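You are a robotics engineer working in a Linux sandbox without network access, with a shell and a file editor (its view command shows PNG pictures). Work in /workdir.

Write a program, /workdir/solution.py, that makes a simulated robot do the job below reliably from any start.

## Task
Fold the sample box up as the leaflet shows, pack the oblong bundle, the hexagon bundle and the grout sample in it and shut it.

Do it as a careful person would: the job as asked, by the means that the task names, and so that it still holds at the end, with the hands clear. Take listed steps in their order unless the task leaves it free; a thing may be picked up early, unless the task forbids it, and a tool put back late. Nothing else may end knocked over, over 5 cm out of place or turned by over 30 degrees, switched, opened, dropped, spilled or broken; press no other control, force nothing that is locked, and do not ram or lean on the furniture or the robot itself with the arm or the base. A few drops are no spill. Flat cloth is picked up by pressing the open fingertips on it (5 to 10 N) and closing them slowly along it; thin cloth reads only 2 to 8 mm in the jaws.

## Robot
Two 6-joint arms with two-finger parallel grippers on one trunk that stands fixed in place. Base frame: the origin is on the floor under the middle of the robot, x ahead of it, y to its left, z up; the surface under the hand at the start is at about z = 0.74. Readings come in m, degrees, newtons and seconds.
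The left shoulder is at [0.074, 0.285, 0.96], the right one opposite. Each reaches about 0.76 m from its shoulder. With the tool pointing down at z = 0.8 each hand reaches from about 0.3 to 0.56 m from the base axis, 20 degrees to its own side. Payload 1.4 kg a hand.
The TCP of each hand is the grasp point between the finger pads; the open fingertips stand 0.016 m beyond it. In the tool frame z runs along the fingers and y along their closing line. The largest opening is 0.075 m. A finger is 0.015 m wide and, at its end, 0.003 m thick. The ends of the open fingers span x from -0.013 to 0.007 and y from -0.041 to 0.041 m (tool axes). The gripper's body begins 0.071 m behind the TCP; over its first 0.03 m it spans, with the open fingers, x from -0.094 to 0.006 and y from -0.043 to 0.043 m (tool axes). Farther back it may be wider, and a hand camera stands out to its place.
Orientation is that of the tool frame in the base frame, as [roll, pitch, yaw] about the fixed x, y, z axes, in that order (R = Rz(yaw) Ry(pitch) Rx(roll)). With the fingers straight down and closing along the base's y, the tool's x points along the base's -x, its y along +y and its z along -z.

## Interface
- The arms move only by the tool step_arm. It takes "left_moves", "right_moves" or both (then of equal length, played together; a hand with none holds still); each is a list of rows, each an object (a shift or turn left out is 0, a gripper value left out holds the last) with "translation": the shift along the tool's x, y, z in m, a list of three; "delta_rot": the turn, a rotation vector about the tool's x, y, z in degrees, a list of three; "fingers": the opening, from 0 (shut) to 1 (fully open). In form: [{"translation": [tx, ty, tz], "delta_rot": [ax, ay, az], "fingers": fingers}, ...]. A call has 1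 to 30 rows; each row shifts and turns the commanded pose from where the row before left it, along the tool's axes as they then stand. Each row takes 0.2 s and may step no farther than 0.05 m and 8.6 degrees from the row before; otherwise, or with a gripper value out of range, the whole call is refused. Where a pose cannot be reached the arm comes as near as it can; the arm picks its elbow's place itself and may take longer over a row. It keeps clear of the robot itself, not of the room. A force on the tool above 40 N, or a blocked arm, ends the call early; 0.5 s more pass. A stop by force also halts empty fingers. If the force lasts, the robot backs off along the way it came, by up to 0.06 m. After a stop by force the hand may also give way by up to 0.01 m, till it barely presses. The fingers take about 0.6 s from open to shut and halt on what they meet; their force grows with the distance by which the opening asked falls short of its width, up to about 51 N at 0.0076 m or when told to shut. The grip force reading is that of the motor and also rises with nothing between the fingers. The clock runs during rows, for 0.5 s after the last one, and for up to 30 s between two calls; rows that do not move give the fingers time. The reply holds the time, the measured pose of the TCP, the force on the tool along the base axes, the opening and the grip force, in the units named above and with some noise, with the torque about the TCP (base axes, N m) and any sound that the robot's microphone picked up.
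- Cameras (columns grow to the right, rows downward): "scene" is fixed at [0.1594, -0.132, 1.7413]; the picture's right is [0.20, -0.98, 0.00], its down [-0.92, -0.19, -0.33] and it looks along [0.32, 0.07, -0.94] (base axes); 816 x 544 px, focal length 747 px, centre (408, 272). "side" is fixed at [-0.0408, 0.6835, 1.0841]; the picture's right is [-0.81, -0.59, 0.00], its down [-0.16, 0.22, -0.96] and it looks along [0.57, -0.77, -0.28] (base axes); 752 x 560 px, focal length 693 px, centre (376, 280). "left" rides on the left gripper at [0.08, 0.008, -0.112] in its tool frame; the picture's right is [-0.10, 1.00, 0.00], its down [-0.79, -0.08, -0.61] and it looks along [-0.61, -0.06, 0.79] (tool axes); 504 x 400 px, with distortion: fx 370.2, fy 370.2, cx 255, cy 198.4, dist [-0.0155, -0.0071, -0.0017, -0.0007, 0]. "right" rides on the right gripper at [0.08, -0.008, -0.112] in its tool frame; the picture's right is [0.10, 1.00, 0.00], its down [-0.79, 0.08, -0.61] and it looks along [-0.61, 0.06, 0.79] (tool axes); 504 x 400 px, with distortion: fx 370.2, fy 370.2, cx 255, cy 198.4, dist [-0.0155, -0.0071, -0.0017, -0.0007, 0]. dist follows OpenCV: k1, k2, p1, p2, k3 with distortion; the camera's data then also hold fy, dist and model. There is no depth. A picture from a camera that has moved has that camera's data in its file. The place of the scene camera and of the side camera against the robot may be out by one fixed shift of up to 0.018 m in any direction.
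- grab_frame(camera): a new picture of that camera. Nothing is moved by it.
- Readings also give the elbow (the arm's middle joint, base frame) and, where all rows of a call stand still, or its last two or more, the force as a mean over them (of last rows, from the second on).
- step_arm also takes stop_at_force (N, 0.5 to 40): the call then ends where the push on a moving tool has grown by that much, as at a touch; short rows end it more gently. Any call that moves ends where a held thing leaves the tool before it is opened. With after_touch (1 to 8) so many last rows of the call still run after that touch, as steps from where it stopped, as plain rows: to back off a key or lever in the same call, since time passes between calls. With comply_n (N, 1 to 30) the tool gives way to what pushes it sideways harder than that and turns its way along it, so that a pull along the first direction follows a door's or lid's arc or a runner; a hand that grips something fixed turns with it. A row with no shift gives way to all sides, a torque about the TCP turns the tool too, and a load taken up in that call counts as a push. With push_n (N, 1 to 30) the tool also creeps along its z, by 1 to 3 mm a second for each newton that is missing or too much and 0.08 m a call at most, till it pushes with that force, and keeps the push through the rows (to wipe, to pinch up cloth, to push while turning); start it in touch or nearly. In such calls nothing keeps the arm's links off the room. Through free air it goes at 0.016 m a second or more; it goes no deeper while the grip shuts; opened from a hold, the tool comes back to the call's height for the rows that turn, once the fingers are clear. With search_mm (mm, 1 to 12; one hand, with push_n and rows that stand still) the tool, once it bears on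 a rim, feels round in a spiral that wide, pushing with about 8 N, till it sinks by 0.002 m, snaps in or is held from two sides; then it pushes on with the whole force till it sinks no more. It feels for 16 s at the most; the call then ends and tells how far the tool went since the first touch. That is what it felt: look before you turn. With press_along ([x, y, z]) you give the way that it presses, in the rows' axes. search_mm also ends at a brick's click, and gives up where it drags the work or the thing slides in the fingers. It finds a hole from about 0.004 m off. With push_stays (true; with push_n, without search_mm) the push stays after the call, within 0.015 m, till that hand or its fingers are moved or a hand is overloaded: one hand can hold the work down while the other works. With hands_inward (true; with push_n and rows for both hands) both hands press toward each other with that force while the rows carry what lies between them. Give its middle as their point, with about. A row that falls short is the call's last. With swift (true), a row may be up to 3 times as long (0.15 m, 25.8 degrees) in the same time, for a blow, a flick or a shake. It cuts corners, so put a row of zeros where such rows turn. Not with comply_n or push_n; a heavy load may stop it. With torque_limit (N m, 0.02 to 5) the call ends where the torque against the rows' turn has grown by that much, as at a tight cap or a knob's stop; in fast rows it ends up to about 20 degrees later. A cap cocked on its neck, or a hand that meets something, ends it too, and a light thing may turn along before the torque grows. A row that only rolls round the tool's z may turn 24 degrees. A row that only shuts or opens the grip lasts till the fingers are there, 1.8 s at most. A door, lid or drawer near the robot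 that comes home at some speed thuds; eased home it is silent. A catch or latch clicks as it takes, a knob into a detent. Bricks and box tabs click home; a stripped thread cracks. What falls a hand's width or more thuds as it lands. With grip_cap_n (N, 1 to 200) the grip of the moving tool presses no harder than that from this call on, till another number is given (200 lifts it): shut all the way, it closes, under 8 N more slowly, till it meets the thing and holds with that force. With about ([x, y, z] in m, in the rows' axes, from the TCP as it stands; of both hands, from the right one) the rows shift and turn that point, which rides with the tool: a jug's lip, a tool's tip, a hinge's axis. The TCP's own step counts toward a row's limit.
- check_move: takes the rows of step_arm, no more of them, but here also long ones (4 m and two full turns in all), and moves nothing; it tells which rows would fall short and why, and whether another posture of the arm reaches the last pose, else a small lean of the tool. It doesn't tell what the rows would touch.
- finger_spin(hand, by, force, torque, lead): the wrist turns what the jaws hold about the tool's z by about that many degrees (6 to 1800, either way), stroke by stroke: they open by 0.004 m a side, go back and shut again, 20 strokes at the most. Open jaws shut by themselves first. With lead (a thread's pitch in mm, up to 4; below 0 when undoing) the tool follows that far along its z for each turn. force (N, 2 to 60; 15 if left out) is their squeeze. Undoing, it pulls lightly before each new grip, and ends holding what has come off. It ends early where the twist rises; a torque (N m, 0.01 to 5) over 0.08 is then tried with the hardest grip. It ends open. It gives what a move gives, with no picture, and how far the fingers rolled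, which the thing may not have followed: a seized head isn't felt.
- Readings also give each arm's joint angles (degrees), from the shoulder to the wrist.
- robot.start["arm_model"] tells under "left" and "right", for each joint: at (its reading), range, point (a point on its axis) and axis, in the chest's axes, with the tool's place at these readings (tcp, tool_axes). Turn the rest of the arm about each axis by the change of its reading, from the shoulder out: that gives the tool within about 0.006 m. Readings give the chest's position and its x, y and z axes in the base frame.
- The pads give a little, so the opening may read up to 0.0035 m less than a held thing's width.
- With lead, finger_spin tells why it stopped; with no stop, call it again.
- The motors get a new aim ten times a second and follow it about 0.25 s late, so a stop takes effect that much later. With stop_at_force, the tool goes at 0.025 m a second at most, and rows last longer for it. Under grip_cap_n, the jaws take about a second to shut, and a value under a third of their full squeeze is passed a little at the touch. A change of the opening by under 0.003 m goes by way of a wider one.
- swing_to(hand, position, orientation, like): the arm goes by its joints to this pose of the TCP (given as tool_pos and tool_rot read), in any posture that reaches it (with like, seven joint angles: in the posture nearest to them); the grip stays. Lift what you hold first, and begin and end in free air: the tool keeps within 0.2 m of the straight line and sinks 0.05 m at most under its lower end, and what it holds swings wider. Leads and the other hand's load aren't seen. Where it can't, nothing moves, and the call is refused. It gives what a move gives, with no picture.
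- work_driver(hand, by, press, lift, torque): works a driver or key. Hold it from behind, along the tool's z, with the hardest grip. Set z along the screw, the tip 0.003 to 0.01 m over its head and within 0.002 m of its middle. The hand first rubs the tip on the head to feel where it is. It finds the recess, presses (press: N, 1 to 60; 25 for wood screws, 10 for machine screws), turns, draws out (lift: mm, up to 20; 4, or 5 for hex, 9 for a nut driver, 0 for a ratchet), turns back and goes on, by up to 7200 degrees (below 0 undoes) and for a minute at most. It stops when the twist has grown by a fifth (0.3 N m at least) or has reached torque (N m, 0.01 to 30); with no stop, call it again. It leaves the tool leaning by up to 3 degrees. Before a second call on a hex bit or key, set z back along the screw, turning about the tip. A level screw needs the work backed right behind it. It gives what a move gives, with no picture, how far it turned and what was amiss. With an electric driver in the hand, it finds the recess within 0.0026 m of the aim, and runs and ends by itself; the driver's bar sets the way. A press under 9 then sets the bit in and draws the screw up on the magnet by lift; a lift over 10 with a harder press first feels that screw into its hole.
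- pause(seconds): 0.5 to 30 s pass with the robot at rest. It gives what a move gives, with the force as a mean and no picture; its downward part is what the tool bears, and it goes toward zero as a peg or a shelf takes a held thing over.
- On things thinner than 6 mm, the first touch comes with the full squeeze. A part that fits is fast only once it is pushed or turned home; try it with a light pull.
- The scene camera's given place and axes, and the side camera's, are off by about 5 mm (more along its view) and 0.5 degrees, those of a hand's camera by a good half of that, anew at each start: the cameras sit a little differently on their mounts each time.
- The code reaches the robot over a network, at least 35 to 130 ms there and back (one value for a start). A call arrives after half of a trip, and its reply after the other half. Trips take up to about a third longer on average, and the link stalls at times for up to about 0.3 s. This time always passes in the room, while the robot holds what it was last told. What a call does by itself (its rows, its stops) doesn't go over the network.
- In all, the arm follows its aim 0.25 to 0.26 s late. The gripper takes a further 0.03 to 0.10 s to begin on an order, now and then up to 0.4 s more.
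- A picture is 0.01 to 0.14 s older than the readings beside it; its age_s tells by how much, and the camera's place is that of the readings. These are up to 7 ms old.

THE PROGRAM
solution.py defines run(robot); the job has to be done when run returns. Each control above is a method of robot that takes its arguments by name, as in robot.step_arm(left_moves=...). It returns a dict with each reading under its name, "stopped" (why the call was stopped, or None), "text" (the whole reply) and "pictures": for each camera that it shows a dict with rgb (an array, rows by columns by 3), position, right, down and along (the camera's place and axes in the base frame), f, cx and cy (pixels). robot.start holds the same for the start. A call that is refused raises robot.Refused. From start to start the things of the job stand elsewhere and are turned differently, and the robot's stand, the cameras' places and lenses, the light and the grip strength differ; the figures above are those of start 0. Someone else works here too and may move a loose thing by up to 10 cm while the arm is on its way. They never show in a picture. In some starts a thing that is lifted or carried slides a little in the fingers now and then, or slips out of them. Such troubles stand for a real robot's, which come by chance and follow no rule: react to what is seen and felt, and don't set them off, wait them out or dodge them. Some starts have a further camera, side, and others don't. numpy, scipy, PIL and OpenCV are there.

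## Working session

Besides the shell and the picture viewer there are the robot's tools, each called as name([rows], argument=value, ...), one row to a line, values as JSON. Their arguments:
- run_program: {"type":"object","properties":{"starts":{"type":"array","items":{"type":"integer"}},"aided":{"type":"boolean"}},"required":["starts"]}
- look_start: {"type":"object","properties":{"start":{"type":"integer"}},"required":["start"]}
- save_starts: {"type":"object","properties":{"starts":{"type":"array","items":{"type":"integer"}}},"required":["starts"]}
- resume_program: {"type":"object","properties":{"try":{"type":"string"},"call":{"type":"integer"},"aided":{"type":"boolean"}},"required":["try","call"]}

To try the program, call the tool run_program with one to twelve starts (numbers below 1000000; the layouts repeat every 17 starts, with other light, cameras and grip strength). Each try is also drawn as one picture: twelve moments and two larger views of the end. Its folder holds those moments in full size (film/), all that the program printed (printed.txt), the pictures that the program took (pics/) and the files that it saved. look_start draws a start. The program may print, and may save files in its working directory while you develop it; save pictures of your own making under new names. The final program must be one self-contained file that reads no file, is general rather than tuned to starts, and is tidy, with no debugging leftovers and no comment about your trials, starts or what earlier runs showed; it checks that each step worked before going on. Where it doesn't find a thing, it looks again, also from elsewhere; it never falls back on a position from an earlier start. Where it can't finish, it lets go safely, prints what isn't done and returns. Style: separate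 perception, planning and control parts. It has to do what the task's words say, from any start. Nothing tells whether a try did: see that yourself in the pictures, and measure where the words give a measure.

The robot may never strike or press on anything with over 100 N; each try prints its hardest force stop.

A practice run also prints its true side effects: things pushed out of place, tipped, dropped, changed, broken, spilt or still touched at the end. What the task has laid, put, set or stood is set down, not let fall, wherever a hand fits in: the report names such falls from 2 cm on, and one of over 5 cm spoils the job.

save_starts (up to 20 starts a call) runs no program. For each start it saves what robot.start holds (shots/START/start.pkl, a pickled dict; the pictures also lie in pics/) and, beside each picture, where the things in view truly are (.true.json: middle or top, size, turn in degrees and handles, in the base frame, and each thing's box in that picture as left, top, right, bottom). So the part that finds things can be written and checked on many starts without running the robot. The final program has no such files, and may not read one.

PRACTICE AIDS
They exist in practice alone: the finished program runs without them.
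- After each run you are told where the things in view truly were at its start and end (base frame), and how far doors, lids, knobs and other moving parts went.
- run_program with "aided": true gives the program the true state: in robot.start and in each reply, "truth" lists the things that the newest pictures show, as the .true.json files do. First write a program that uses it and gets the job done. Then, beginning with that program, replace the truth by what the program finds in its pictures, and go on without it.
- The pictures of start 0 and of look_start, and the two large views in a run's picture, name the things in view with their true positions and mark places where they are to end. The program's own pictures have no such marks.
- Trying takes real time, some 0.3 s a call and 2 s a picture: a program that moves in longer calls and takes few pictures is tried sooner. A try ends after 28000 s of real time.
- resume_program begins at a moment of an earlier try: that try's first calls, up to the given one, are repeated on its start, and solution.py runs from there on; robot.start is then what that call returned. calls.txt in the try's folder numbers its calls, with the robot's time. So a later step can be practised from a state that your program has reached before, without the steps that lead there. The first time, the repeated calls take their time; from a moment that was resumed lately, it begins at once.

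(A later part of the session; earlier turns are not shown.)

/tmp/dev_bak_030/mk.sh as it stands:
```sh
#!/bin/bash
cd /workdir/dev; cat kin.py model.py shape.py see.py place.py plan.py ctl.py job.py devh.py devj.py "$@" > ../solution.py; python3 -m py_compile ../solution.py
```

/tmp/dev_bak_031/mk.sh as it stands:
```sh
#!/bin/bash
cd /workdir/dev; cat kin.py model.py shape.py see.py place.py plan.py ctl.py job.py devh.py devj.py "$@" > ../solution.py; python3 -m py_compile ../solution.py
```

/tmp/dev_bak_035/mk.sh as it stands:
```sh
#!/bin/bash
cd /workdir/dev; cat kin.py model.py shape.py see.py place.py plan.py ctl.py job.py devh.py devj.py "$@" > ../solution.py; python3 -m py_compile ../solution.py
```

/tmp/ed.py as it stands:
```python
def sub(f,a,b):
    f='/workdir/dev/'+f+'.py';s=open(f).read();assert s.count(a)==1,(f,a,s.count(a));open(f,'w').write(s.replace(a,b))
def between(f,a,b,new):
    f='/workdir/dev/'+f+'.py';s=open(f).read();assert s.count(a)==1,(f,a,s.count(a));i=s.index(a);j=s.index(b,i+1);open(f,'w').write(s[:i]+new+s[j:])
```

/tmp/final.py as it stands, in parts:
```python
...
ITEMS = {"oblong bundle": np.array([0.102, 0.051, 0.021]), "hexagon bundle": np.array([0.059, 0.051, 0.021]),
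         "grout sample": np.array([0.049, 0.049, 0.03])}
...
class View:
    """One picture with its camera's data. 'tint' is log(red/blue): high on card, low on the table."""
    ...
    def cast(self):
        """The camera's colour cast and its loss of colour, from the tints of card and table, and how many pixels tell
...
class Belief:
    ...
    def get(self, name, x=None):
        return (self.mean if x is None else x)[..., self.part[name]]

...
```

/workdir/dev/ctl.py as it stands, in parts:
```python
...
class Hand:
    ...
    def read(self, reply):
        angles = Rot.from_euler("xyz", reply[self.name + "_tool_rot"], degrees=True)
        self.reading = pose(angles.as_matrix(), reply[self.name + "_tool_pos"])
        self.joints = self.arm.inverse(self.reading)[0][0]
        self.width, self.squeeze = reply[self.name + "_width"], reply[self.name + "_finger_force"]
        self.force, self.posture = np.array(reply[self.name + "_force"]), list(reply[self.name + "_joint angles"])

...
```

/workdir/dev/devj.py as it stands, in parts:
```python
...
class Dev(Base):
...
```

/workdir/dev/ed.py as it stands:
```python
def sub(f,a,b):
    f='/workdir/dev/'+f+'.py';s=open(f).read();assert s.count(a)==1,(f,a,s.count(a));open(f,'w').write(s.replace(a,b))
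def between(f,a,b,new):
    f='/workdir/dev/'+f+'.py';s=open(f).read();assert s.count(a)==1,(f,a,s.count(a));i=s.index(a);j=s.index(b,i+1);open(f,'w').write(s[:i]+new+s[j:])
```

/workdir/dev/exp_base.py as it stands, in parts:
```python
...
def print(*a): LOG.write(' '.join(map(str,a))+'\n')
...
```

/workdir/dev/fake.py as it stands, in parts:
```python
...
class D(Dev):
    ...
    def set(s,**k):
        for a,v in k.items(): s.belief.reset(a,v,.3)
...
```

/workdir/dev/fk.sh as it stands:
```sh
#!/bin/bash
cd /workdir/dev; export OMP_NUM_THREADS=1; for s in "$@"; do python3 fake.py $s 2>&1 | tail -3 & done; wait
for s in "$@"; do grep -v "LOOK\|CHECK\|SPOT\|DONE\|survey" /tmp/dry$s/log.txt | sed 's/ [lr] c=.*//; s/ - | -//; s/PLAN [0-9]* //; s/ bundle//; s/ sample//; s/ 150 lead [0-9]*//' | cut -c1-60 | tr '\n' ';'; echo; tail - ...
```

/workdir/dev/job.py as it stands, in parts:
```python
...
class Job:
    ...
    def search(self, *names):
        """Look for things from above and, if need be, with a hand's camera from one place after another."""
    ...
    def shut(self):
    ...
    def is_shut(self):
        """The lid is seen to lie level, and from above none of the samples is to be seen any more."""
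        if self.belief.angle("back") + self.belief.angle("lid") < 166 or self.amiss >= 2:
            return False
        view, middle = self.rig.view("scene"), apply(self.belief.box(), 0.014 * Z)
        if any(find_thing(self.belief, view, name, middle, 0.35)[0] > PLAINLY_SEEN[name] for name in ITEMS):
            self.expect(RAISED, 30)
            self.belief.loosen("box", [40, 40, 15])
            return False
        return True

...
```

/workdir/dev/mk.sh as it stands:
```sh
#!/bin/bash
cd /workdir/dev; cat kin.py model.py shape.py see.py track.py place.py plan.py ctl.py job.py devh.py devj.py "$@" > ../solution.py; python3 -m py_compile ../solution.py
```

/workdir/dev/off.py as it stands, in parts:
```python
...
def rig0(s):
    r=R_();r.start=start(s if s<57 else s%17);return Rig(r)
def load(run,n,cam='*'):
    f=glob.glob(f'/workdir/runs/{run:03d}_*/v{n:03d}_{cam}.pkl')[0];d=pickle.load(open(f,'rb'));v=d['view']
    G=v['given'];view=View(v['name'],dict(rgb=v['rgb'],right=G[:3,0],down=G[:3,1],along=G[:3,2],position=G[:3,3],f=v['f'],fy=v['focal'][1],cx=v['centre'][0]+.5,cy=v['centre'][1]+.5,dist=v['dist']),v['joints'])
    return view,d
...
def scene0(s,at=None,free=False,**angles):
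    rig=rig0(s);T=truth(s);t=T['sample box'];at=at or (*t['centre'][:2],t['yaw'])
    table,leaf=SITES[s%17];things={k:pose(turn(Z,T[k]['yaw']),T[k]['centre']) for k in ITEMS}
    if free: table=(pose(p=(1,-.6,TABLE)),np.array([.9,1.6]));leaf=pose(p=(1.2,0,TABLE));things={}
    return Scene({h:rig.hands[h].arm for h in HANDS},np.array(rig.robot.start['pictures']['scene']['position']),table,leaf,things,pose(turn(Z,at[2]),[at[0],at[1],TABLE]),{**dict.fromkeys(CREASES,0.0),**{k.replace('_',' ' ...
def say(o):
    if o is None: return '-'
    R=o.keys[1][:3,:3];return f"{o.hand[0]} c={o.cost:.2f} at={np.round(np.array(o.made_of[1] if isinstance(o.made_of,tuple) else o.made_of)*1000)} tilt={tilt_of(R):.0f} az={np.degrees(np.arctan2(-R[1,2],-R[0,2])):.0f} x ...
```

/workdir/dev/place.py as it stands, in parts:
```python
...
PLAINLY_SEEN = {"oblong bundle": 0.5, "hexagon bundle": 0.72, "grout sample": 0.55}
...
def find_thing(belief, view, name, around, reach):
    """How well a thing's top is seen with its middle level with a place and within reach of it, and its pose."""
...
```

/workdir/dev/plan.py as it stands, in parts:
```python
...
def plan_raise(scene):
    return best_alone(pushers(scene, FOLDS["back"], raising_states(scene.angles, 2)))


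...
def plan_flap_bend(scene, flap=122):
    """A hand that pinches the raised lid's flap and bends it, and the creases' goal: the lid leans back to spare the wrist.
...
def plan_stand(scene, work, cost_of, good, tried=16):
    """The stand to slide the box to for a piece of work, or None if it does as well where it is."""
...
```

```bash
cd /workdir; cat > dev/t10.py <<'E'
import os;os.environ['OMP_NUM_THREADS']='1'
from off import *
sq=dict(front=89.5,top=89,inner=90,near=90,far=90,near_front_ear=88,far_front_ear=88,near_back_ear=88,far_back_ear=88,near_wing=102,far_wing=98)
for s,at in ((9,(.45,-.1,0)),(9,(.46,-.13,8)),(16,(.40,-.064,31)),(12,(.39,-.1,11))):
  for st in (dict(back=52,lid=55,flap=29),dict(back=45,lid=45,flap=70)):
    sc=scene0(s,at,**sq,**st);sc.things={}
    c,o,g=plan_flap_bend(sc);print(s,at,st,'%.2f'%c,say(o),g, plan_stand(sc,'shut',lambda sc:plan_flap_bend(sc)[0],2.0))
  sc=scene0(s,at,**sq,back=22,lid=25,flap=62);sc.things={};c,o=plan_raise(sc);print('  raise %.2f'%c,say(o))
E
cat > dev/t11.py <<'E'
import os,re,json;os.environ['OMP_NUM_THREADS']='1'
from off import *
def pic(f):
    d=json.load(open(f[:-3]+'json'));d['rgb']=cv2.imread(f)[...,::-1].copy();return d
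for D in sorted(glob.glob('/workdir/runs/054_*')+glob.glob('/workdir/runs/047_*')):
    s=int(D.split('start')[1]);fs=sorted(glob.glob(D+'/pics/*_scene.png'),key=lambda f:int(re.search(r'/(\d+)_scene',f)[1]))
    p0=pic(fs[0]) if os.path.exists(fs[0][:-3]+'json') else None
    p={**p0,'rgb':cv2.imread(fs[-1])[...,::-1].copy()};b=rig0(s).belief
    v=View('scene',p,None,View('scene',p0).cast())
    print(s,['%.2f'%find_thing(b,v,n,np.array([.44,-.1,.754]),.35)[0] for n in ITEMS],end='; ')
E
cd dev; (python3 t10.py > /tmp/a.txt 2>&1 &  python3 t11.py > /tmp/b.txt 2>&1; wait); cat /tmp/a.txt /tmp/b.txt
```

```text
9 (0.45, -0.1, 0) {'back': 52, 'lid': 55, 'flap': 29} 0.03 r c=0.03 at=[-45. 308.   0.] tilt=47 az=-102 x=174 {'back': 2, 'lid': 0, 'flap': 122} None
9 (0.45, -0.1, 0) {'back': 45, 'lid': 45, 'flap': 70} 0.03 r c=0.03 at=[-45. 308.   0.] tilt=70 az=-100 x=172 {'back': 2, 'lid': 0, 'flap': 122} None
  raise 0.24 l c=0.24 at=-50.0 tilt=16 az=112 x=-137
9 (0.46, -0.13, 8) {'back': 52, 'lid': 55, 'flap': 29} 0.02 r c=0.02 at=[  0. 308.   0.] tilt=47 az=-102 x=174 {'back': 2, 'lid': 0, 'flap': 122} None
9 (0.46, -0.13, 8) {'back': 45, 'lid': 45, 'flap': 70} 0.05 r c=0.05 at=[  0. 308.   0.] tilt=70 az=-100 x=172 {'back': 2, 'lid': 0, 'flap': 122} None
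  raise 0.29 l c=0.29 at=-50.0 tilt=24 az=112 x=-138
16 (0.4, -0.064, 31) {'back': 52, 'lid': 55, 'flap': 29} 0.10 r c=0.10 at=[ 45. 308.   0.] tilt=49 az=-114 x=167 {'back': 2, 'lid': 0, 'flap': 122} None
16 (0.4, -0.064, 31) {'back': 45, 'lid': 45, 'flap': 70} 0.14 r c=0.14 at=[ 45. 308.   0.] tilt=71 az=-109 x=163 {'back': 2, 'lid': 0, 'flap': 122} None
  raise 0.31 l c=0.31 at=0.0 tilt=24 az=112 x=-158
12 (0.39, -0.1, 11) {'back': 52, 'lid': 55, 'flap': 29} 0.00 r c=0.00 at=[-45. 308.   0.] tilt=46 az=-90 x=180 {'back': 2, 'lid': 0, 'flap': 122} None
12 (0.39, -0.1, 11) {'back': 45, 'lid': 45, 'flap': 70} 0.03 r c=0.03 at=[  0. 308.   0.] tilt=70 az=-100 x=172 {'back': 2, 'lid': 0, 'flap': 122} None
  raise 0.22 l c=0.22 at=0.0 tilt=16 az=90 x=-137
Traceback (most recent call last):
  File "/workdir/dev/t11.py", line 9, in <module>
    v=View('scene',p,None,View('scene',p0).cast())
  File "<string>", line 21, in __init__
ValueError: operands could not be broadcast together with shapes (544,816) (2,) 
```

```bash
cd /workdir; grep -n "casts" dev/ctl.py | cut -c1-200; grep -n -A10 "def cast" dev/see.py | cut -c1-160; sed -n '/^class D(/,$p' dev/fake.py | cut -c1-200
```

```text
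81:        self.casts = dict.fromkeys(("scene", *HANDS), (-1, None))
95:        if self.casts[camera][0] < 12000:
96:            self.casts[camera] = max(self.casts[camera], View(camera, picture).cast(), key=lambda cast: cast[0])
97:        view = View(camera, picture, cast=self.casts[camera][1])
51:    def cast(self):
52-        """The camera's colour cast and its loss of colour, from the tints of card and table, and how many pixels tell so."""
53-        lit, casts = self.tint[self.light > 4.3], np.arange(-0.4, 0.45, 0.05)
54-        near = lambda tint: lit[np.abs(lit - tint) < 0.12]
55-        support = [min(len(near(cast + 0.39)), len(near(cast - 0.39))) for cast in casts]
56-        if max(support) < 800:
57-            return 0, (0.0, 1.0)
58-        card, table = (np.median(near(np.median(near(casts[np.argmax(support)] + tint)))) for tint in (0.39, -0.39))
59-        return max(support), ((card + table) / 2, np.clip(0.8 / (card - table), 0.95, 1.2))
60-
61-    def project(self, camera, points):
class D(Dev):
    def look(s,*c):
        for k in s.belief.unsure(2): s.set(**{k:s.belief.angle(k)})
        if s.lifting and len(c)==2 and s.spy.n>s.lifting[1]+8: s.set(**({s.lifting[0]:16} if s.lifting[0]!='front' else dict(top=6,inner=15)))
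    lifting=None
    def check(s,t):pass
    def trace(s,*a):pass
    def spot(s,v,n,*a):
        if n not in s.things and len(a)==2: s.things[n]=pose(s.belief.box()[:3,:3]@turn(Z,90),a[0])
        if n not in s.things: t=truth(S)[n];s.things[n]=pose(turn(Z,t['yaw']),t['centre'])
        return True
    def feel_thing(s,*a):pass
    def set_down(s,h): print("SETDOWN");s.loads.pop(h)
    def carry(s,n,plan):
        if plan[1] is None:
            sc=s.scene();pickle.dump((sc.table,sc.leaflet,sc.things,sc.box,sc.angles),open('sc.pkl','wb'));raise Failure('carry')
        return Dev.carry(s,n,plan)
    def set(s,**k):
        for a,v in k.items(): s.belief.reset(a,v,.3)
    def lift(s,c): s.lifting=(c,s.spy.n);Dev.lift(s,c);s.lifting=None
    def fold(s,c,o,*a): Dev.fold(s,c,o,*a);s.set(**{c:{'near':87,'far':87,'front':33,'back':48,'flap':60}.get(c,100)})
    def turn_ear(s,c): Dev.turn_ear(s,c);s.set(**{c:85})
    def roll_front(s): Dev.roll_front(s);s.rolls=getattr(s,'rolls',0)+1;s.rig.clicks=2*(s.rolls>1);s.set(front=90,top=81,inner=98)
    def lift_lid(s): Dev.lift_lid(s);s.set(back=16,lid=2)
    def shut(s): Dev.shut(s);s.set(back=90,lid=90)
J=D(Fake())
try: [f() for f in J.stages().values()]
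except Failure as e: print('FAILURE',e)
```

```bash
cd /workdir; cat > dev/x_spoil.py <<'E'

Dev0=Job
class Spoil(Dev0):
    spoilt=False
    def tuck(s):
        global tuck_stations
        x=s.x0;real=tuck_stations
        if not s.spoilt and abs(x-468)>12:
            print('TEST spoiling');s.spoilt=True
            def tuck_stations(*a):
                pull,over,tuck,press=real(*a);return pull,[],[],press[-3:]
        try: Dev0.tuck(s)
        finally: tuck_stations=real
    def survey(s):
        Dev0.survey(s);s.x0=s.belief.get('box')[0]
Job=Spoil
E
sed -i "s/View('scene',p0).cast())/View('scene',p0).cast()[1])/" dev/t11.py
python3 - <<'E'
exec(open('/workdir/dev/ed.py').read())
sub('fake','''    def shut(s): Dev.shut(s);s.set(back=90,lid=90)''','''    def shut(s):
        Dev.shut(s);s.shuts=getattr(s,'shuts',0)+1
        if s.shuts==1: s.set(back=52,lid=55,flap=29)
        else: s.set(back=90,lid=90)
        if s.shuts==3: PLAINLY_SEEN.update(dict.fromkeys(ITEMS,2))''')
E
dev/mk.sh x_spoil.py; (cd dev; python3 t11.py > /tmp/b.txt 2>&1) & timeout 500 dev/fk.sh 2 9 2>&1 | tail -8 | cut -c1-900; wait; cat /tmp/b.txt
```

```text
carry grout 0.22;carry oblong 0.62;carry hexagon 2.12;lift near 27 0.15;near 1.76;slide [37.  2. 30.] 1 0.00;lift far 27 0.44;far 1.39;lift front 27 0.12;near front ear 1.05;slide [37. -1. 10.] 1 0.00;far front ear 1.42;slide [37.  2.  0.] 1 0.00;near back ear 1.54;far back ear 0.87;front 0.37;roll 0.65;roll 1.94;slide [43. -1. 40.] 1 0.00;lift far wing 27 0.13;far wing 1.76;slide [ 45. -10.   0.] 1 0.00;lift near wing 27 0.16;near wing 1.41;lift flap 27 0.05;flap 0.68;lid lift 0.88;back 0.68;carry oblong 0.25;carry hexagon 0.75;carry grout 0.15;raise 0.22;tuck 1.27;flap bend {'back': 2, 'lid': 0, 'flap': 122} 0.03;raise 0.29;tuck 1.50;tuck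 1.05;
DONE shutting the lid 827 t=1253 cpu=46
carry hexagon 0.05;carry oblong 0.55;lift near 27 0.05;near 2.12;slide [37.  2. 30.] 1 0.00;lift far 27 0.44;far 1.39;lift front 27 0.12;near front ear 1.05;slide [37. -1. 10.] 1 0.00;far front ear 1.42;slide [37.  2.  0.] 1 0.00;near back ear 1.54;far back ear 0.87;front 0.37;roll 0.65;roll 1.95;slide [43. -1. 40.] 1 0.00;lift far wing 27 0.13;far wing 1.77;slide [ 45. -10.   0.] 1 0.00;lift near wing 27 0.16;near wing 1.40;lift flap 27 0.05;flap 0.68;lid lift 0.88;back 0.68;carry oblong 0.25;carry hexagon 0.75;carry grout 2.56;carry grout 0.15;raise 0.22;tuck 1.28;flap bend {'back': 2, 'lid': 0, 'flap': 122} 0.03;raise 0.29;tuck 1.50;tuck 1.06;
DONE shutting the lid 828 t=1252 cpu=47
102 ['0.05', '0.47', '0.09']; 103 ['0.05', '0.44', '0.06']; 104 ['0.06', '0.43', '0.09']; 105 ['0.05', '0.44', '0.07']; 106 ['0.03', '0.45', '0.05']; 107 ['0.06', '0.44', '0.09']; 108 ['0.06', '0.43', '0.09']; 109 ['0.04', '0.43', '0.08']; 110 ['0.29', '0.85', '0.80']; 111 ['0.04', '0.50', '0.09']; 112 ['0.05', '0.51', '0.12']; 113 ['0.06', '0.44', '0.07']; 145 ['0.81', '0.85', '0.83']; 146 ['0.04', '0.64', '0.04']; 147 ['0.05', '0.44', '0.08']; 148 ['0.06', '0.47', '0.06']; 149 ['0.05', '0.45', '0.08']; 150 ['0.01', '0.47', '0.06']; 151 ['0.01', '0.45', '0.11']; 152 ['0.05', '0.43', '0.10']; 153 ['0.04', '0.44', '0.10']; 154 ['0.05', '0.44', '0.11']; 155 ['0.77', '0.90', '0.08']; 156 ['0.07', '0.51', '0.09']; 
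```

```bash
cd /workdir; python3 - <<'E'
exec(open('/workdir/dev/ed.py').read())
sub('job','''and from above none of the samples is to be seen any more."""''','''and from above the samples' green and blue are not to be seen any more."""''')
sub('job','''> PLAINLY_SEEN[name] for name in ITEMS):''','''> 0.4 for name in ("oblong bundle", "grout sample")):''')
E
dev/mk.sh x_spoil.py; python3 -c "import solution"
```

```text
(no output)
```

run_program(starts=[155,145,152,154,138,140], aided=true)

```text
start 155: the program ran to its end; ended at 1354 s after 1181 calls; force stops 0; side effects: none; picture: runs/055_start155/film.png
truly, at the start (base frame, m): sample box middle [0.468, 0.097, 0.741], turned 4.0 degrees; oblong bundle middle [0.384, -0.218, 0.75], turned -109.0 degrees; sample box inside top [0.467, 0.099, 0.743], turned 4.0 degrees; hexagon bundle middle [0.684, -0.162, 0.75], turned 31.0 degrees; grout sample middle [0.3, -0.131, 0.755], turned 171.0 degrees; sample box left side middle [0.351, 0.089, 0.741], turned to 0.0 degrees (shut 90.0, open 0.0); sample box left back ear middle [0.343, 0.196, 0.741], turned to 0.0 degrees (shut 90.0, open 0.0); sample box left front ear middle [0.359, -0.018, 0.741], turned to -0.0 degrees (shut 90.0, open 0.0); sample box back wall middle [0.46, 0.204, 0.741], turned to -0.0 degrees (shut 90.0, open 0.0); sample box left lid wing middle [0.346, 0.302, 0.741], turned to 0.0 degrees (shut 90.0, open 0.0); sample box front wall middle [0.475, -0.01, 0.741], turned to -0.0 degrees (shut 90.0, open 0.0); sample box wall top middle [0.477, -0.038, 0.741], turned to -0.0 degrees (shut 90.0, open 0.0); sample box lid middle [0.453, 0.306, 0.741], turned to 0.0 degrees (shut 90.0, open 0.0); sample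 box inner wall middle [0.479, -0.067, 0.741], turned to -0.0 degrees (shut 90.0, open 0.0); sample box right side middle [0.584, 0.106, 0.741], turned to 0.0 degrees (shut 90.0, open 0.0); sample box right back ear middle [0.577, 0.212, 0.741], turned to 0.0 degrees (shut 90.0, open 0.0)
truly, at the end (base frame, m): sample box middle [0.449, -0.125, 0.741], turned -4.0 degrees; oblong bundle middle [0.481, -0.118, 0.753], turned -94.0 degrees; sample box inside top [0.449, -0.124, 0.743], turned -4.0 degrees; hexagon bundle middle [0.413, -0.082, 0.753], turned 16.0 degrees; grout sample middle [0.411, -0.145, 0.758], turned -168.0 degrees; sample box wall top middle [0.443, -0.204, 0.793], turned to 81.1 degrees (shut 90.0, open 0.0); sample box lid middle [0.449, -0.118, 0.792], turned to 92.5 degrees (shut 90.0, open 0.0); sample box lid flap middle [0.443, -0.195, 0.771], turned to 87.2 degrees (shut 90.0, open 0.0); sample box inner wall middle [0.443, -0.2, 0.768], turned to 98.0 degrees (shut 90.0, open 0.0); sample box front wall middle [0.442, -0.207, 0.767], turned to 89.5 degrees (shut 90.0, open 0.0); sample box left front ear middle [0.381, -0.199, 0.766], turned to 89.6 degrees (shut 90.0, open 0.0); sample box right front ear middle [0.505, -0.208, 0.767], turned to 89.6 degrees (shut 90.0, open 0.0); sample box left lid wing middle [0.366, -0.115, 0.773], turned to 102.5 degrees (shut 90.0, open 0.0); sample box left side middle [0.358, -0.118, 0.767], turned to 91.1 degrees (shut 90.0, open 0.0); sample box right lid wing middle [0.533, -0.128, 0.773], turned to 96.2 degrees (shut 90.0, open 0.0); sample box right side middle [0.54, -0.132, 0.767], turned to 89.4 degrees (shut 90.0, open 0.0)
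truly, parts that move: sample box left side turns from 90 (shut) to 0 (open) degrees: 0 at the start, -0.3 to 157.9 on the way, 91.1 at the end; sample box left back ear turns from 90 (shut) to 0 (open) degrees: 0 at the start, -68.8 to 149.7 on the way, 89.5 at the end; sample box left front ear turns from 90 (shut) to 0 (open) degrees: -0 at the start, -65 to 150.6 on the way, 89.6 at the end; sample box back wall turns from 90 (shut) to 0 (open) degrees: -0 at the start, -0.8 to 90.5 on the way, 87.6 at the end; sample box left lid wing turns from 90 (shut) to 0 (open) degrees: 0 at the start, 0 to 172 on the way, 102.5 at the end; sample box front wall turns from 90 (shut) to 0 (open) degrees: -0 at the start, -0.3 to 90.6 on the way, 89.5 at the end; sample box wall top turns from 90 (shut) to 0 (open) degrees: -0 at the start, -0.1 to 82.8 on the way, 81.1 at the end; sample box lid turns from 90 (shut) to 0 (open) degrees: 0 at the start, -0.4 to 92.5 on the way, 92.5 at the end

start 145: the program ran to its end; ended at 1645 s after 1332 calls; force stops 1, the hardest at 40 N; side effects: none; picture: runs/055_start145/film.png
truly, at the start (base frame, m): sample box middle [0.431, -0.001, 0.741], turned 9.0 degrees; oblong bundle middle [0.42, -0.293, 0.75], turned 106.0 degrees; sample box inside top [0.43, 0.001, 0.743], turned 9.0 degrees; hexagon bundle middle [0.314, -0.195, 0.75], turned 2.0 degrees; grout sample middle [0.696, -0.176, 0.755], turned 122.0 degrees; sample box left back ear middle [0.298, 0.086, 0.741], turned to 0.0 degrees (shut 90.0, open 0.0); sample box left side middle [0.315, -0.02, 0.741], turned to 0.0 degrees (shut 90.0, open 0.0); sample box left lid wing middle [0.291, 0.192, 0.741], turned to 0.0 degrees (shut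 90.0, open 0.0); sample box back wall middle [0.413, 0.105, 0.741], turned to -0.0 degrees (shut 90.0, open 0.0); sample box left front ear middle [0.333, -0.126, 0.741], turned to -0.0 degrees (shut 90.0, open 0.0); sample box lid middle [0.397, 0.206, 0.741], turned to 0.0 degrees (shut 90.0, open 0.0); sample box front wall middle [0.448, -0.106, 0.741], turned to -0.0 degrees (shut 90.0, open 0.0); sample box inner wall middle [0.457, -0.163, 0.741], turned to -0.0 degrees (shut 90.0, open 0.0); sample box wall top middle [0.453, -0.135, 0.741], turned to -0.0 degrees (shut 90.0, open 0.0); sample box right back ear middle [0.529, 0.124, 0.741], turned to 0.0 degrees (shut 90.0, open 0.0); sample box right side middle [0.546, 0.019, 0.741], turned to 0.0 degrees (shut 90.0, open 0.0)
truly, at the end (base frame, m): sample box middle [0.407, -0.123, 0.741], turned 20.0 degrees; oblong bundle middle [0.367, -0.124, 0.753], turned -70.0 degrees; sample box inside top [0.406, -0.121, 0.743], turned 20.0 degrees; hexagon bundle middle [0.425, -0.074, 0.753], turned 81.0 degrees; grout sample middle [0.449, -0.131, 0.758], turned 177.0 degrees; sample box lid flap middle [0.334, 0.076, 0.906], turned to 63.9 degrees (shut 90.0, open 0.0); sample box left lid wing middle [0.274, -0.001, 0.842], turned to 102.1 degrees (shut 90.0, open 0.0); sample box lid middle [0.347, 0.04, 0.827], turned to 21.5 degrees (shut 90.0, open 0.0); sample box right lid wing middle [0.432, 0.057, 0.842], turned to 95.4 degrees (shut 90.0, open 0.0); sample box left back ear middle [0.32, -0.07, 0.767], turned to 88.3 degrees (shut 90.0, open 0.0); sample box right back ear middle [0.439, -0.027, 0.767], turned to 88.2 degrees (shut 90.0, open 0.0); sample box back wall middle [0.371, -0.025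, 0.754], turned to 30.3 degrees (shut 90.0, open 0.0); sample box left side middle [0.32, -0.154, 0.767], turned to 89.2 degrees (shut 90.0, open 0.0); sample box wall top middle [0.434, -0.197, 0.793], turned to 89.6 degrees (shut 90.0, open 0.0); sample box right side middle [0.493, -0.091, 0.767], turned to 89.8 degrees (shut 90.0, open 0.0); sample box inner wall middle [0.432, -0.193, 0.767], turned to 89.6 degrees (shut 90.0, open 0.0)
truly, parts that move: sample box left back ear turns from 90 (shut) to 0 (open) degrees: 0 at the start, -27.9 to 149.4 on the way, 88.3 at the end; sample box left side turns from 90 (shut) to 0 (open) degrees: 0 at the start, 0 to 146.8 on the way, 89.2 at the end; sample box left lid wing turns from 90 (shut) to 0 (open) degrees: 0 at the start, 0 to 171.8 on the way, 102.1 at the end; sample box back wall turns from 90 (shut) to 0 (open) degrees: -0 at the start, -2.5 to 90.5 on the way, 30.3 at the end; sample box left front ear turns from 90 (shut) to 0 (open) degrees: -0 at the start, -27.9 to 150.2 on the way, 89.6 at the end; sample box lid turns from 90 (shut) to 0 (open) degrees: 0 at the start, -0.5 to 90.5 on the way, 21.5 at the end; sample box front wall turns from 90 (shut) to 0 (open) degrees: -0 at the start, -0.3 to 90.5 on the way, 89.4 at the end; sample box inner wall turns from 90 (shut) to 0 (open) degrees: -0 at the start, -0.3 to 109 on the way, 89.6 at the end

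start 152: the program ran to its end; ended at 1574 s after 1247 calls; force stops 2, the hardest at 40 N; side effects: none; picture: runs/055_start152/film.png
truly, at the start (base frame, m): sample box middle [0.352, 0.128, 0.741], turned 44.0 degrees; oblong bundle middle [0.527, -0.093, 0.75], turned -17.0 degrees; sample box inside top [0.351, 0.13, 0.743], turned 44.0 degrees; hexagon bundle middle [0.624, -0.027, 0.75], turned 105.0 degrees; grout sample middle [0.289, -0.089, 0.755], turned 103.0 degrees; sample box back wall middle [0.277, 0.205, 0.741], turned to -0.0 degrees (shut 90.0, open 0.0); sample box right side middle [0.436, 0.21, 0.741], turned to 0.0 degrees (shut 90.0, open 0.0); sample box right back ear middle [0.362, 0.286, 0.741], turned to 0.0 degrees (shut 90.0, open 0.0); leaflet middle [0.533, 0.324, 0.873], turned -55.0 degrees; sample box front wall middle [0.427, 0.051, 0.741], turned to -0.0 degrees (shut 90.0, open 0.0); sample box left side middle [0.268, 0.047, 0.741], turned to 0.0 degrees (shut 90.0, open 0.0); sample box right front ear middle [0.511, 0.133, 0.741], turned to -0.0 degrees (shut 90.0, open 0.0); sample box left back ear middle [0.194, 0.123, 0.741], turned to 0.0 degrees (shut 90.0, open 0.0); sample box lid middle [0.206, 0.278, 0.741], turned to 0.0 degrees (shut 90.0, open 0.0); sample box wall top middle [0.447, 0.031, 0.741], turned to -0.0 degrees (shut 90.0, open 0.0); sample box right lid wing middle [0.28, 0.355, 0.741], turned to 0.0 degrees (shut 90.0, open 0.0)
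truly, at the end (base frame, m): sample box middle [0.4, -0.066, 0.741], turned 2.0 degrees; oblong bundle middle [0.365, -0.053, 0.753], turned 92.0 degrees; sample box inside top [0.4, -0.064, 0.743], turned 2.0 degrees; hexagon bundle middle [0.435, -0.023, 0.753], turned -76.0 degrees; grout sample middle [0.286, 0.513, 0.755], turned -116.0 degrees; sample box lid flap middle [0.392, 0.167, 0.89], turned to 71.4 degrees (shut 90.0, open 0.0); sample box wall top middle [0.402, -0.145, 0.793], turned to 82.8 degrees (shut 90.0, open 0.0); sample box left lid wing middle [0.309, 0.102, 0.839], turned to 95.8 degrees (shut 90.0, open 0.0); sample box lid middle [0.394, 0.115, 0.822], turned to 0.2 degrees (shut 90.0, open 0.0); sample box inner wall middle [0.402, -0.141, 0.768], turned to 96.3 degrees (shut 90.0, open 0.0); sample box front wall middle [0.403, -0.148, 0.767], turned to 89.5 degrees (shut 90.0, open 0.0); sample box right front ear middle [0.465, -0.142, 0.767], turned to 89.6 degrees (shut 90.0, open 0.0); sample box right lid wing middle [0.478, 0.108, 0.839], turned to 99.8 degrees (shut 90.0, open 0.0); sample box left front ear middle [0.341, -0.146, 0.767], turned to 89.6 degrees (shut 90.0, open 0.0); sample box right side middle [0.491, -0.063, 0.767], turned to 89.8 degrees (shut 90.0, open 0.0); sample box left side middle [0.309, -0.069, 0.767], turned to 90.6 degrees (shut 90.0, open 0.0)
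truly, parts that move: sample box back wall turns from 90 (shut) to 0 (open) degrees: -0 at the start, -1.1 to 84.2 on the way, 38.8 at the end; sample box right side turns from 90 (shut) to 0 (open) degrees: 0 at the start, 0 to 158.7 on the way, 89.8 at the end; sample box right back ear turns from 90 (shut) to 0 (open) degrees: 0 at the start, -71.1 to 149.8 on the way, 88.5 at the end; sample box front wall turns from 90 (shut) to 0 (open) degrees: -0 at the start, -0.4 to 90.5 on the way, 89.5 at the end; sample box left side turns from 90 (shut) to 0 (open) degrees: 0 at the start, 0 to 146.8 on the way, 90.6 at the end; sample box right front ear turns from 90 (shut) to 0 (open) degrees: -0 at the start, -71.1 to 149.6 on the way, 89.6 at the end; sample box left back ear turns from 90 (shut) to 0 (open) degrees: 0 at the start, -27.9 to 149.9 on the way, 88.5 at the end; sample box lid turns from 90 (shut) to 0 (open) degrees: 0 at the start, -0.4 to 13.2 on the way, 0.2 at the end

start 154: the program ran to its end; ended at 1323 s after 1118 calls; force stops 0; side effects: none; picture: runs/055_start154/film.png
truly, at the start (base frame, m): sample box middle [0.468, 0.131, 0.741], turned -18.0 degrees; oblong bundle middle [0.649, -0.332, 0.75], turned 0.0 degrees; sample box inside top [0.469, 0.133, 0.743], turned -18.0 degrees; hexagon bundle middle [0.409, -0.141, 0.75], turned 158.0 degrees; grout sample middle [0.619, -0.149, 0.755], turned 9.0 degrees; sample box left front ear middle [0.324, 0.064, 0.741], turned to -0.0 degrees (shut 90.0, open 0.0); sample box left side middle [0.357, 0.167, 0.741], turned to 0.0 degrees (shut 90.0, open 0.0); sample box inner wall middle [0.418, -0.025, 0.741], turned to -0.0 degrees (shut 90.0, open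 0.0); sample box wall top middle [0.427, 0.002, 0.741], turned to -0.0 degrees (shut 90.0, open 0.0); sample box front wall middle [0.436, 0.029, 0.741], turned to -0.0 degrees (shut 90.0, open 0.0); sample box left back ear middle [0.389, 0.269, 0.741], turned to 0.0 degrees (shut 90.0, open 0.0); sample box back wall middle [0.501, 0.234, 0.741], turned to -0.0 degrees (shut 90.0, open 0.0); sample box right front ear middle [0.547, -0.007, 0.741], turned to -0.0 degrees (shut 90.0, open 0.0); sample box right side middle [0.58, 0.096, 0.741], turned to 0.0 degrees (shut 90.0, open 0.0); sample box left lid wing middle [0.431, 0.366, 0.741], turned to 0.0 degrees (shut 90.0, open 0.0)
truly, at the end (base frame, m): sample box middle [0.456, -0.111, 0.741], turned -1.0 degrees; oblong bundle middle [0.422, -0.1, 0.753], turned 90.0 degrees; sample box inside top [0.456, -0.109, 0.743], turned -1.0 degrees; grout sample middle [0.491, -0.134, 0.758], turned -131.0 degrees; sample box wall top middle [0.455, -0.189, 0.793], turned to 87.2 degrees (shut 90.0, open 0.0); sample box lid middle [0.456, -0.104, 0.792], turned to 92.9 degrees (shut 90.0, open 0.0); sample box lid flap middle [0.455, -0.181, 0.77], turned to 86.8 degrees (shut 90.0, open 0.0); sample box inner wall middle [0.455, -0.186, 0.768], turned to 92.0 degrees (shut 90.0, open 0.0); sample box front wall middle [0.455, -0.193, 0.767], turned to 89.4 degrees (shut 90.0, open 0.0); sample box left front ear middle [0.393, -0.189, 0.766], turned to 89.6 degrees (shut 90.0, open 0.0); sample box right front ear middle [0.517, -0.19, 0.767], turned to 89.6 degrees (shut 90.0, open 0.0); sample box left lid wing middle [0.373, -0.106, 0.772], turned to 102.0 degrees (shut 90.0, open 0.0); sample box left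 side middle [0.365, -0.11, 0.767], turned to 91.1 degrees (shut 90.0, open 0.0); sample box right lid wing middle [0.541, -0.108, 0.772], turned to 95.0 degrees (shut 90.0, open 0.0); sample box right side middle [0.547, -0.112, 0.767], turned to 90.3 degrees (shut 90.0, open 0.0); sample box back wall middle [0.457, -0.028, 0.767], turned to 87.6 degrees (shut 90.0, open 0.0)
truly, parts that move: sample box left front ear turns from 90 (shut) to 0 (open) degrees: -0 at the start, -66.7 to 150 on the way, 89.6 at the end; sample box left side turns from 90 (shut) to 0 (open) degrees: 0 at the start, 0 to 157.2 on the way, 91.1 at the end; sample box inner wall turns from 90 (shut) to 0 (open) degrees: -0 at the start, -0 to 139.1 on the way, 92 at the end; sample box wall top turns from 90 (shut) to 0 (open) degrees: -0 at the start, -0 to 89.7 on the way, 87.2 at the end; sample box front wall turns from 90 (shut) to 0 (open) degrees: -0 at the start, -0.3 to 90.6 on the way, 89.4 at the end; sample box left back ear turns from 90 (shut) to 0 (open) degrees: 0 at the start, -62.5 to 149.5 on the way, 89.5 at the end; sample box back wall turns from 90 (shut) to 0 (open) degrees: -0 at the start, -1.3 to 90.5 on the way, 87.6 at the end; sample box right front ear turns from 90 (shut) to 0 (open) degrees: -0 at the start, -52 to 149.4 on the way, 89.6 at the end

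start 138: the program ran to its end; ended at 1672 s after 1345 calls; force stops 0; side effects: none; picture: runs/055_start138/film.png
truly, at the start (base frame, m): sample box middle [0.468, 0.097, 0.741], turned 4.0 degrees; oblong bundle middle [0.384, -0.218, 0.75], turned -109.0 degrees; sample box inside top [0.467, 0.099, 0.743], turned 4.0 degrees; hexagon bundle middle [0.684, -0.162, 0.75], turned 31.0 degrees; grout sample middle [0.3, -0.131, 0.755], turned 171.0 degrees; sample box left side middle [0.351, 0.089, 0.741], turned to 0.0 degrees (shut 90.0, open 0.0); sample box left back ear middle [0.343, 0.196, 0.741], turned to 0.0 degrees (shut 90.0, open 0.0); sample box inner wall middle [0.479, -0.067, 0.741], turned to -0.0 degrees (shut 90.0, open 0.0); sample box left front ear middle [0.359, -0.018, 0.741], turned to -0.0 degrees (shut 90.0, open 0.0); sample box back wall middle [0.46, 0.204, 0.741], turned to -0.0 degrees (shut 90.0, open 0.0); sample box wall top middle [0.477, -0.038, 0.741], turned to -0.0 degrees (shut 90.0, open 0.0); sample box left lid wing middle [0.346, 0.302, 0.741], turned to 0.0 degrees (shut 90.0, open 0.0); sample box front wall middle [0.475, -0.01, 0.741], turned to -0.0 degrees (shut 90.0, open 0.0); sample box lid middle [0.453, 0.306, 0.741], turned to 0.0 degrees (shut 90.0, open 0.0); sample box right side middle [0.584, 0.106, 0.741], turned to 0.0 degrees (shut 90.0, open 0.0); sample box right back ear middle [0.577, 0.212, 0.741], turned to 0.0 degrees (shut 90.0, open 0.0)
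truly, at the end (base frame, m): sample box middle [0.399, -0.271, 0.741], turned 12.0 degrees; oblong bundle middle [0.36, -0.264, 0.753], turned -78.0 degrees; sample box inside top [0.399, -0.269, 0.743], turned 12.0 degrees; hexagon bundle middle [0.424, -0.226, 0.753], turned 72.0 degrees; grout sample middle [0.436, -0.287, 0.758], turned -72.0 degrees; sample box lid flap middle [0.348, -0.037, 0.88], turned to 65.0 degrees (shut 90.0, open 0.0); sample box left lid wing middle [0.28, -0.116, 0.827], turned to 102.4 degrees (shut 90.0, open 0.0); sample box lid middle [0.359, -0.088, 0.81], turned to 18.5 degrees (shut 90.0, open 0.0); sample box right lid wing middle [0.445, -0.08, 0.827], turned to 94.5 degrees (shut 90.0, open 0.0); sample box left back ear middle [0.32, -0.207, 0.767], turned to 88.8 degrees (shut 90.0, open 0.0); sample box back wall middle [0.377, -0.168, 0.751], turned to 22.0 degrees (shut 90.0, open 0.0); sample box right back ear middle [0.444, -0.18, 0.767], turned to 88.9 degrees (shut 90.0, open 0.0); sample box left side middle [0.309, -0.291, 0.767], turned to 89.1 degrees (shut 90.0, open 0.0); sample box right side middle [0.489, -0.251, 0.767], turned to 89.5 degrees (shut 90.0, open 0.0); sample box wall top middle [0.416, -0.348, 0.793], turned to 87.6 degrees (shut 90.0, open 0.0); sample box left front ear middle [0.355, -0.361, 0.767], turned to 89.6 degrees (shut 90.0, open 0.0)
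truly, parts that move: sample box left side turns from 90 (shut) to 0 (open) degrees: 0 at the start, 0 to 141.7 on the way, 89.1 at the end; sample box left back ear turns from 90 (shut) to 0 (open) degrees: 0 at the start, -14.8 to 150.1 on the way, 88.8 at the end; sample box inner wall turns from 90 (shut) to 0 (open) degrees: -0 at the start, -0.1 to 127 on the way, 91.6 at the end; sample box left front ear turns from 90 (shut) to 0 (open) degrees: -0 at the start, -14.8 to 150.5 on the way, 89.6 at the end; sample box back wall turns from 90 (shut) to 0 (open) degrees: -0 at the start, -1.1 to 90.5 on the way, 22 at the end; sample box wall top turns from 90 (shut) to 0 (open) degrees: -0 at the start, -0 to 89.7 on the way, 87.6 at the end; sample box left lid wing turns from 90 (shut) to 0 (open) degrees: 0 at the start, 0 to 172 on the way, 102.4 at the end; sample box front wall turns from 90 (shut) to 0 (open) degrees: -0 at the start, -0.3 to 90.5 on the way, 89.4 at the end

start 140: the program ran to its end; ended at 1649 s after 1358 calls; force stops 4, the hardest at 40 N; side effects: none; picture: runs/055_start140/film.png
truly, at the start (base frame, m): sample box middle [0.311, 0.165, 0.741], turned -18.0 degrees; oblong bundle middle [0.37, -0.219, 0.75], turned 160.0 degrees; sample box inside top [0.311, 0.166, 0.743], turned -18.0 degrees; hexagon bundle middle [0.319, -0.109, 0.75], turned 167.0 degrees; grout sample middle [0.614, -0.173, 0.755], turned 133.0 degrees; sample box front wall middle [0.279, 0.062, 0.741], turned to -0.0 degrees (shut 90.0, open 0.0); sample box wall top middle [0.27, 0.035, 0.741], turned to -0.0 degrees (shut 90.0, open 0.0); sample box right side middle [0.423, 0.129, 0.741], turned to 0.0 degrees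 (shut 90.0, open 0.0); sample box right front ear middle [0.39, 0.027, 0.741], turned to -0.0 degrees (shut 90.0, open 0.0); sample box inner wall middle [0.261, 0.008, 0.741], turned to -0.0 degrees (shut 90.0, open 0.0); sample box left side middle [0.199, 0.2, 0.741], turned to 0.0 degrees (shut 90.0, open 0.0); sample box left front ear middle [0.167, 0.097, 0.741], turned to -0.0 degrees (shut 90.0, open 0.0); sample box back wall middle [0.343, 0.267, 0.741], turned to -0.0 degrees (shut 90.0, open 0.0); sample box right back ear middle [0.455, 0.231, 0.741], turned to 0.0 degrees (shut 90.0, open 0.0); sample box left back ear middle [0.231, 0.302, 0.741], turned to 0.0 degrees (shut 90.0, open 0.0); leaflet middle [0.615, 0.106, 0.873], turned -85.0 degrees
truly, at the end (base frame, m): sample box middle [0.401, -0.137, 0.741], turned 5.0 degrees; oblong bundle middle [0.364, -0.124, 0.753], turned -83.0 degrees; sample box inside top [0.401, -0.135, 0.743], turned 5.0 degrees; hexagon bundle middle [0.433, -0.096, 0.753], turned -86.0 degrees; grout sample middle [0.437, -0.158, 0.758], turned -150.0 degrees; sample box lid flap middle [0.383, 0.081, 0.9], turned to 64.2 degrees (shut 90.0, open 0.0); sample box left lid wing middle [0.305, 0.02, 0.839], turned to 101.7 degrees (shut 90.0, open 0.0); sample box right lid wing middle [0.473, 0.034, 0.839], turned to 95.4 degrees (shut 90.0, open 0.0); sample box lid middle [0.387, 0.039, 0.823], turned to 20.0 degrees (shut 90.0, open 0.0); sample box left back ear middle [0.332, -0.063, 0.767], turned to 87.8 degrees (shut 90.0, open 0.0); sample box right back ear middle [0.458, -0.053, 0.767], turned to 88.6 degrees (shut 90.0, open 0.0); sample box back wall middle [0.393, -0.033, 0.754], turned to 28.7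 degrees (shut 90.0, open 0.0); sample box wall top middle [0.408, -0.215, 0.793], turned to 86.4 degrees (shut 90.0, open 0.0); sample box left side middle [0.31, -0.145, 0.767], turned to 89.1 degrees (shut 90.0, open 0.0); sample box right side middle [0.493, -0.13, 0.767], turned to 89.0 degrees (shut 90.0, open 0.0); sample box inner wall middle [0.408, -0.212, 0.768], turned to 92.8 degrees (shut 90.0, open 0.0)
truly, parts that move: sample box front wall turns from 90 (shut) to 0 (open) degrees: -0 at the start, -0.3 to 90.6 on the way, 89.4 at the end; sample box wall top turns from 90 (shut) to 0 (open) degrees: -0 at the start, -0.1 to 89 on the way, 86.4 at the end; sample box right side turns from 90 (shut) to 0 (open) degrees: 0 at the start, 0 to 147.2 on the way, 89 at the end; sample box right front ear turns from 90 (shut) to 0 (open) degrees: -0 at the start, -29.6 to 150.6 on the way, 89.6 at the end; sample box inner wall turns from 90 (shut) to 0 (open) degrees: -0 at the start, -0.1 to 133.3 on the way, 92.8 at the end; sample box left side turns from 90 (shut) to 0 (open) degrees: 0 at the start, 0 to 144.4 on the way, 89.1 at the end; sample box left front ear turns from 90 (shut) to 0 (open) degrees: -0 at the start, -21.5 to 148.5 on the way, 89.6 at the end; sample box back wall turns from 90 (shut) to 0 (open) degrees: -0 at the start, -2.5 to 90.5 on the way, 28.7 at the end
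```

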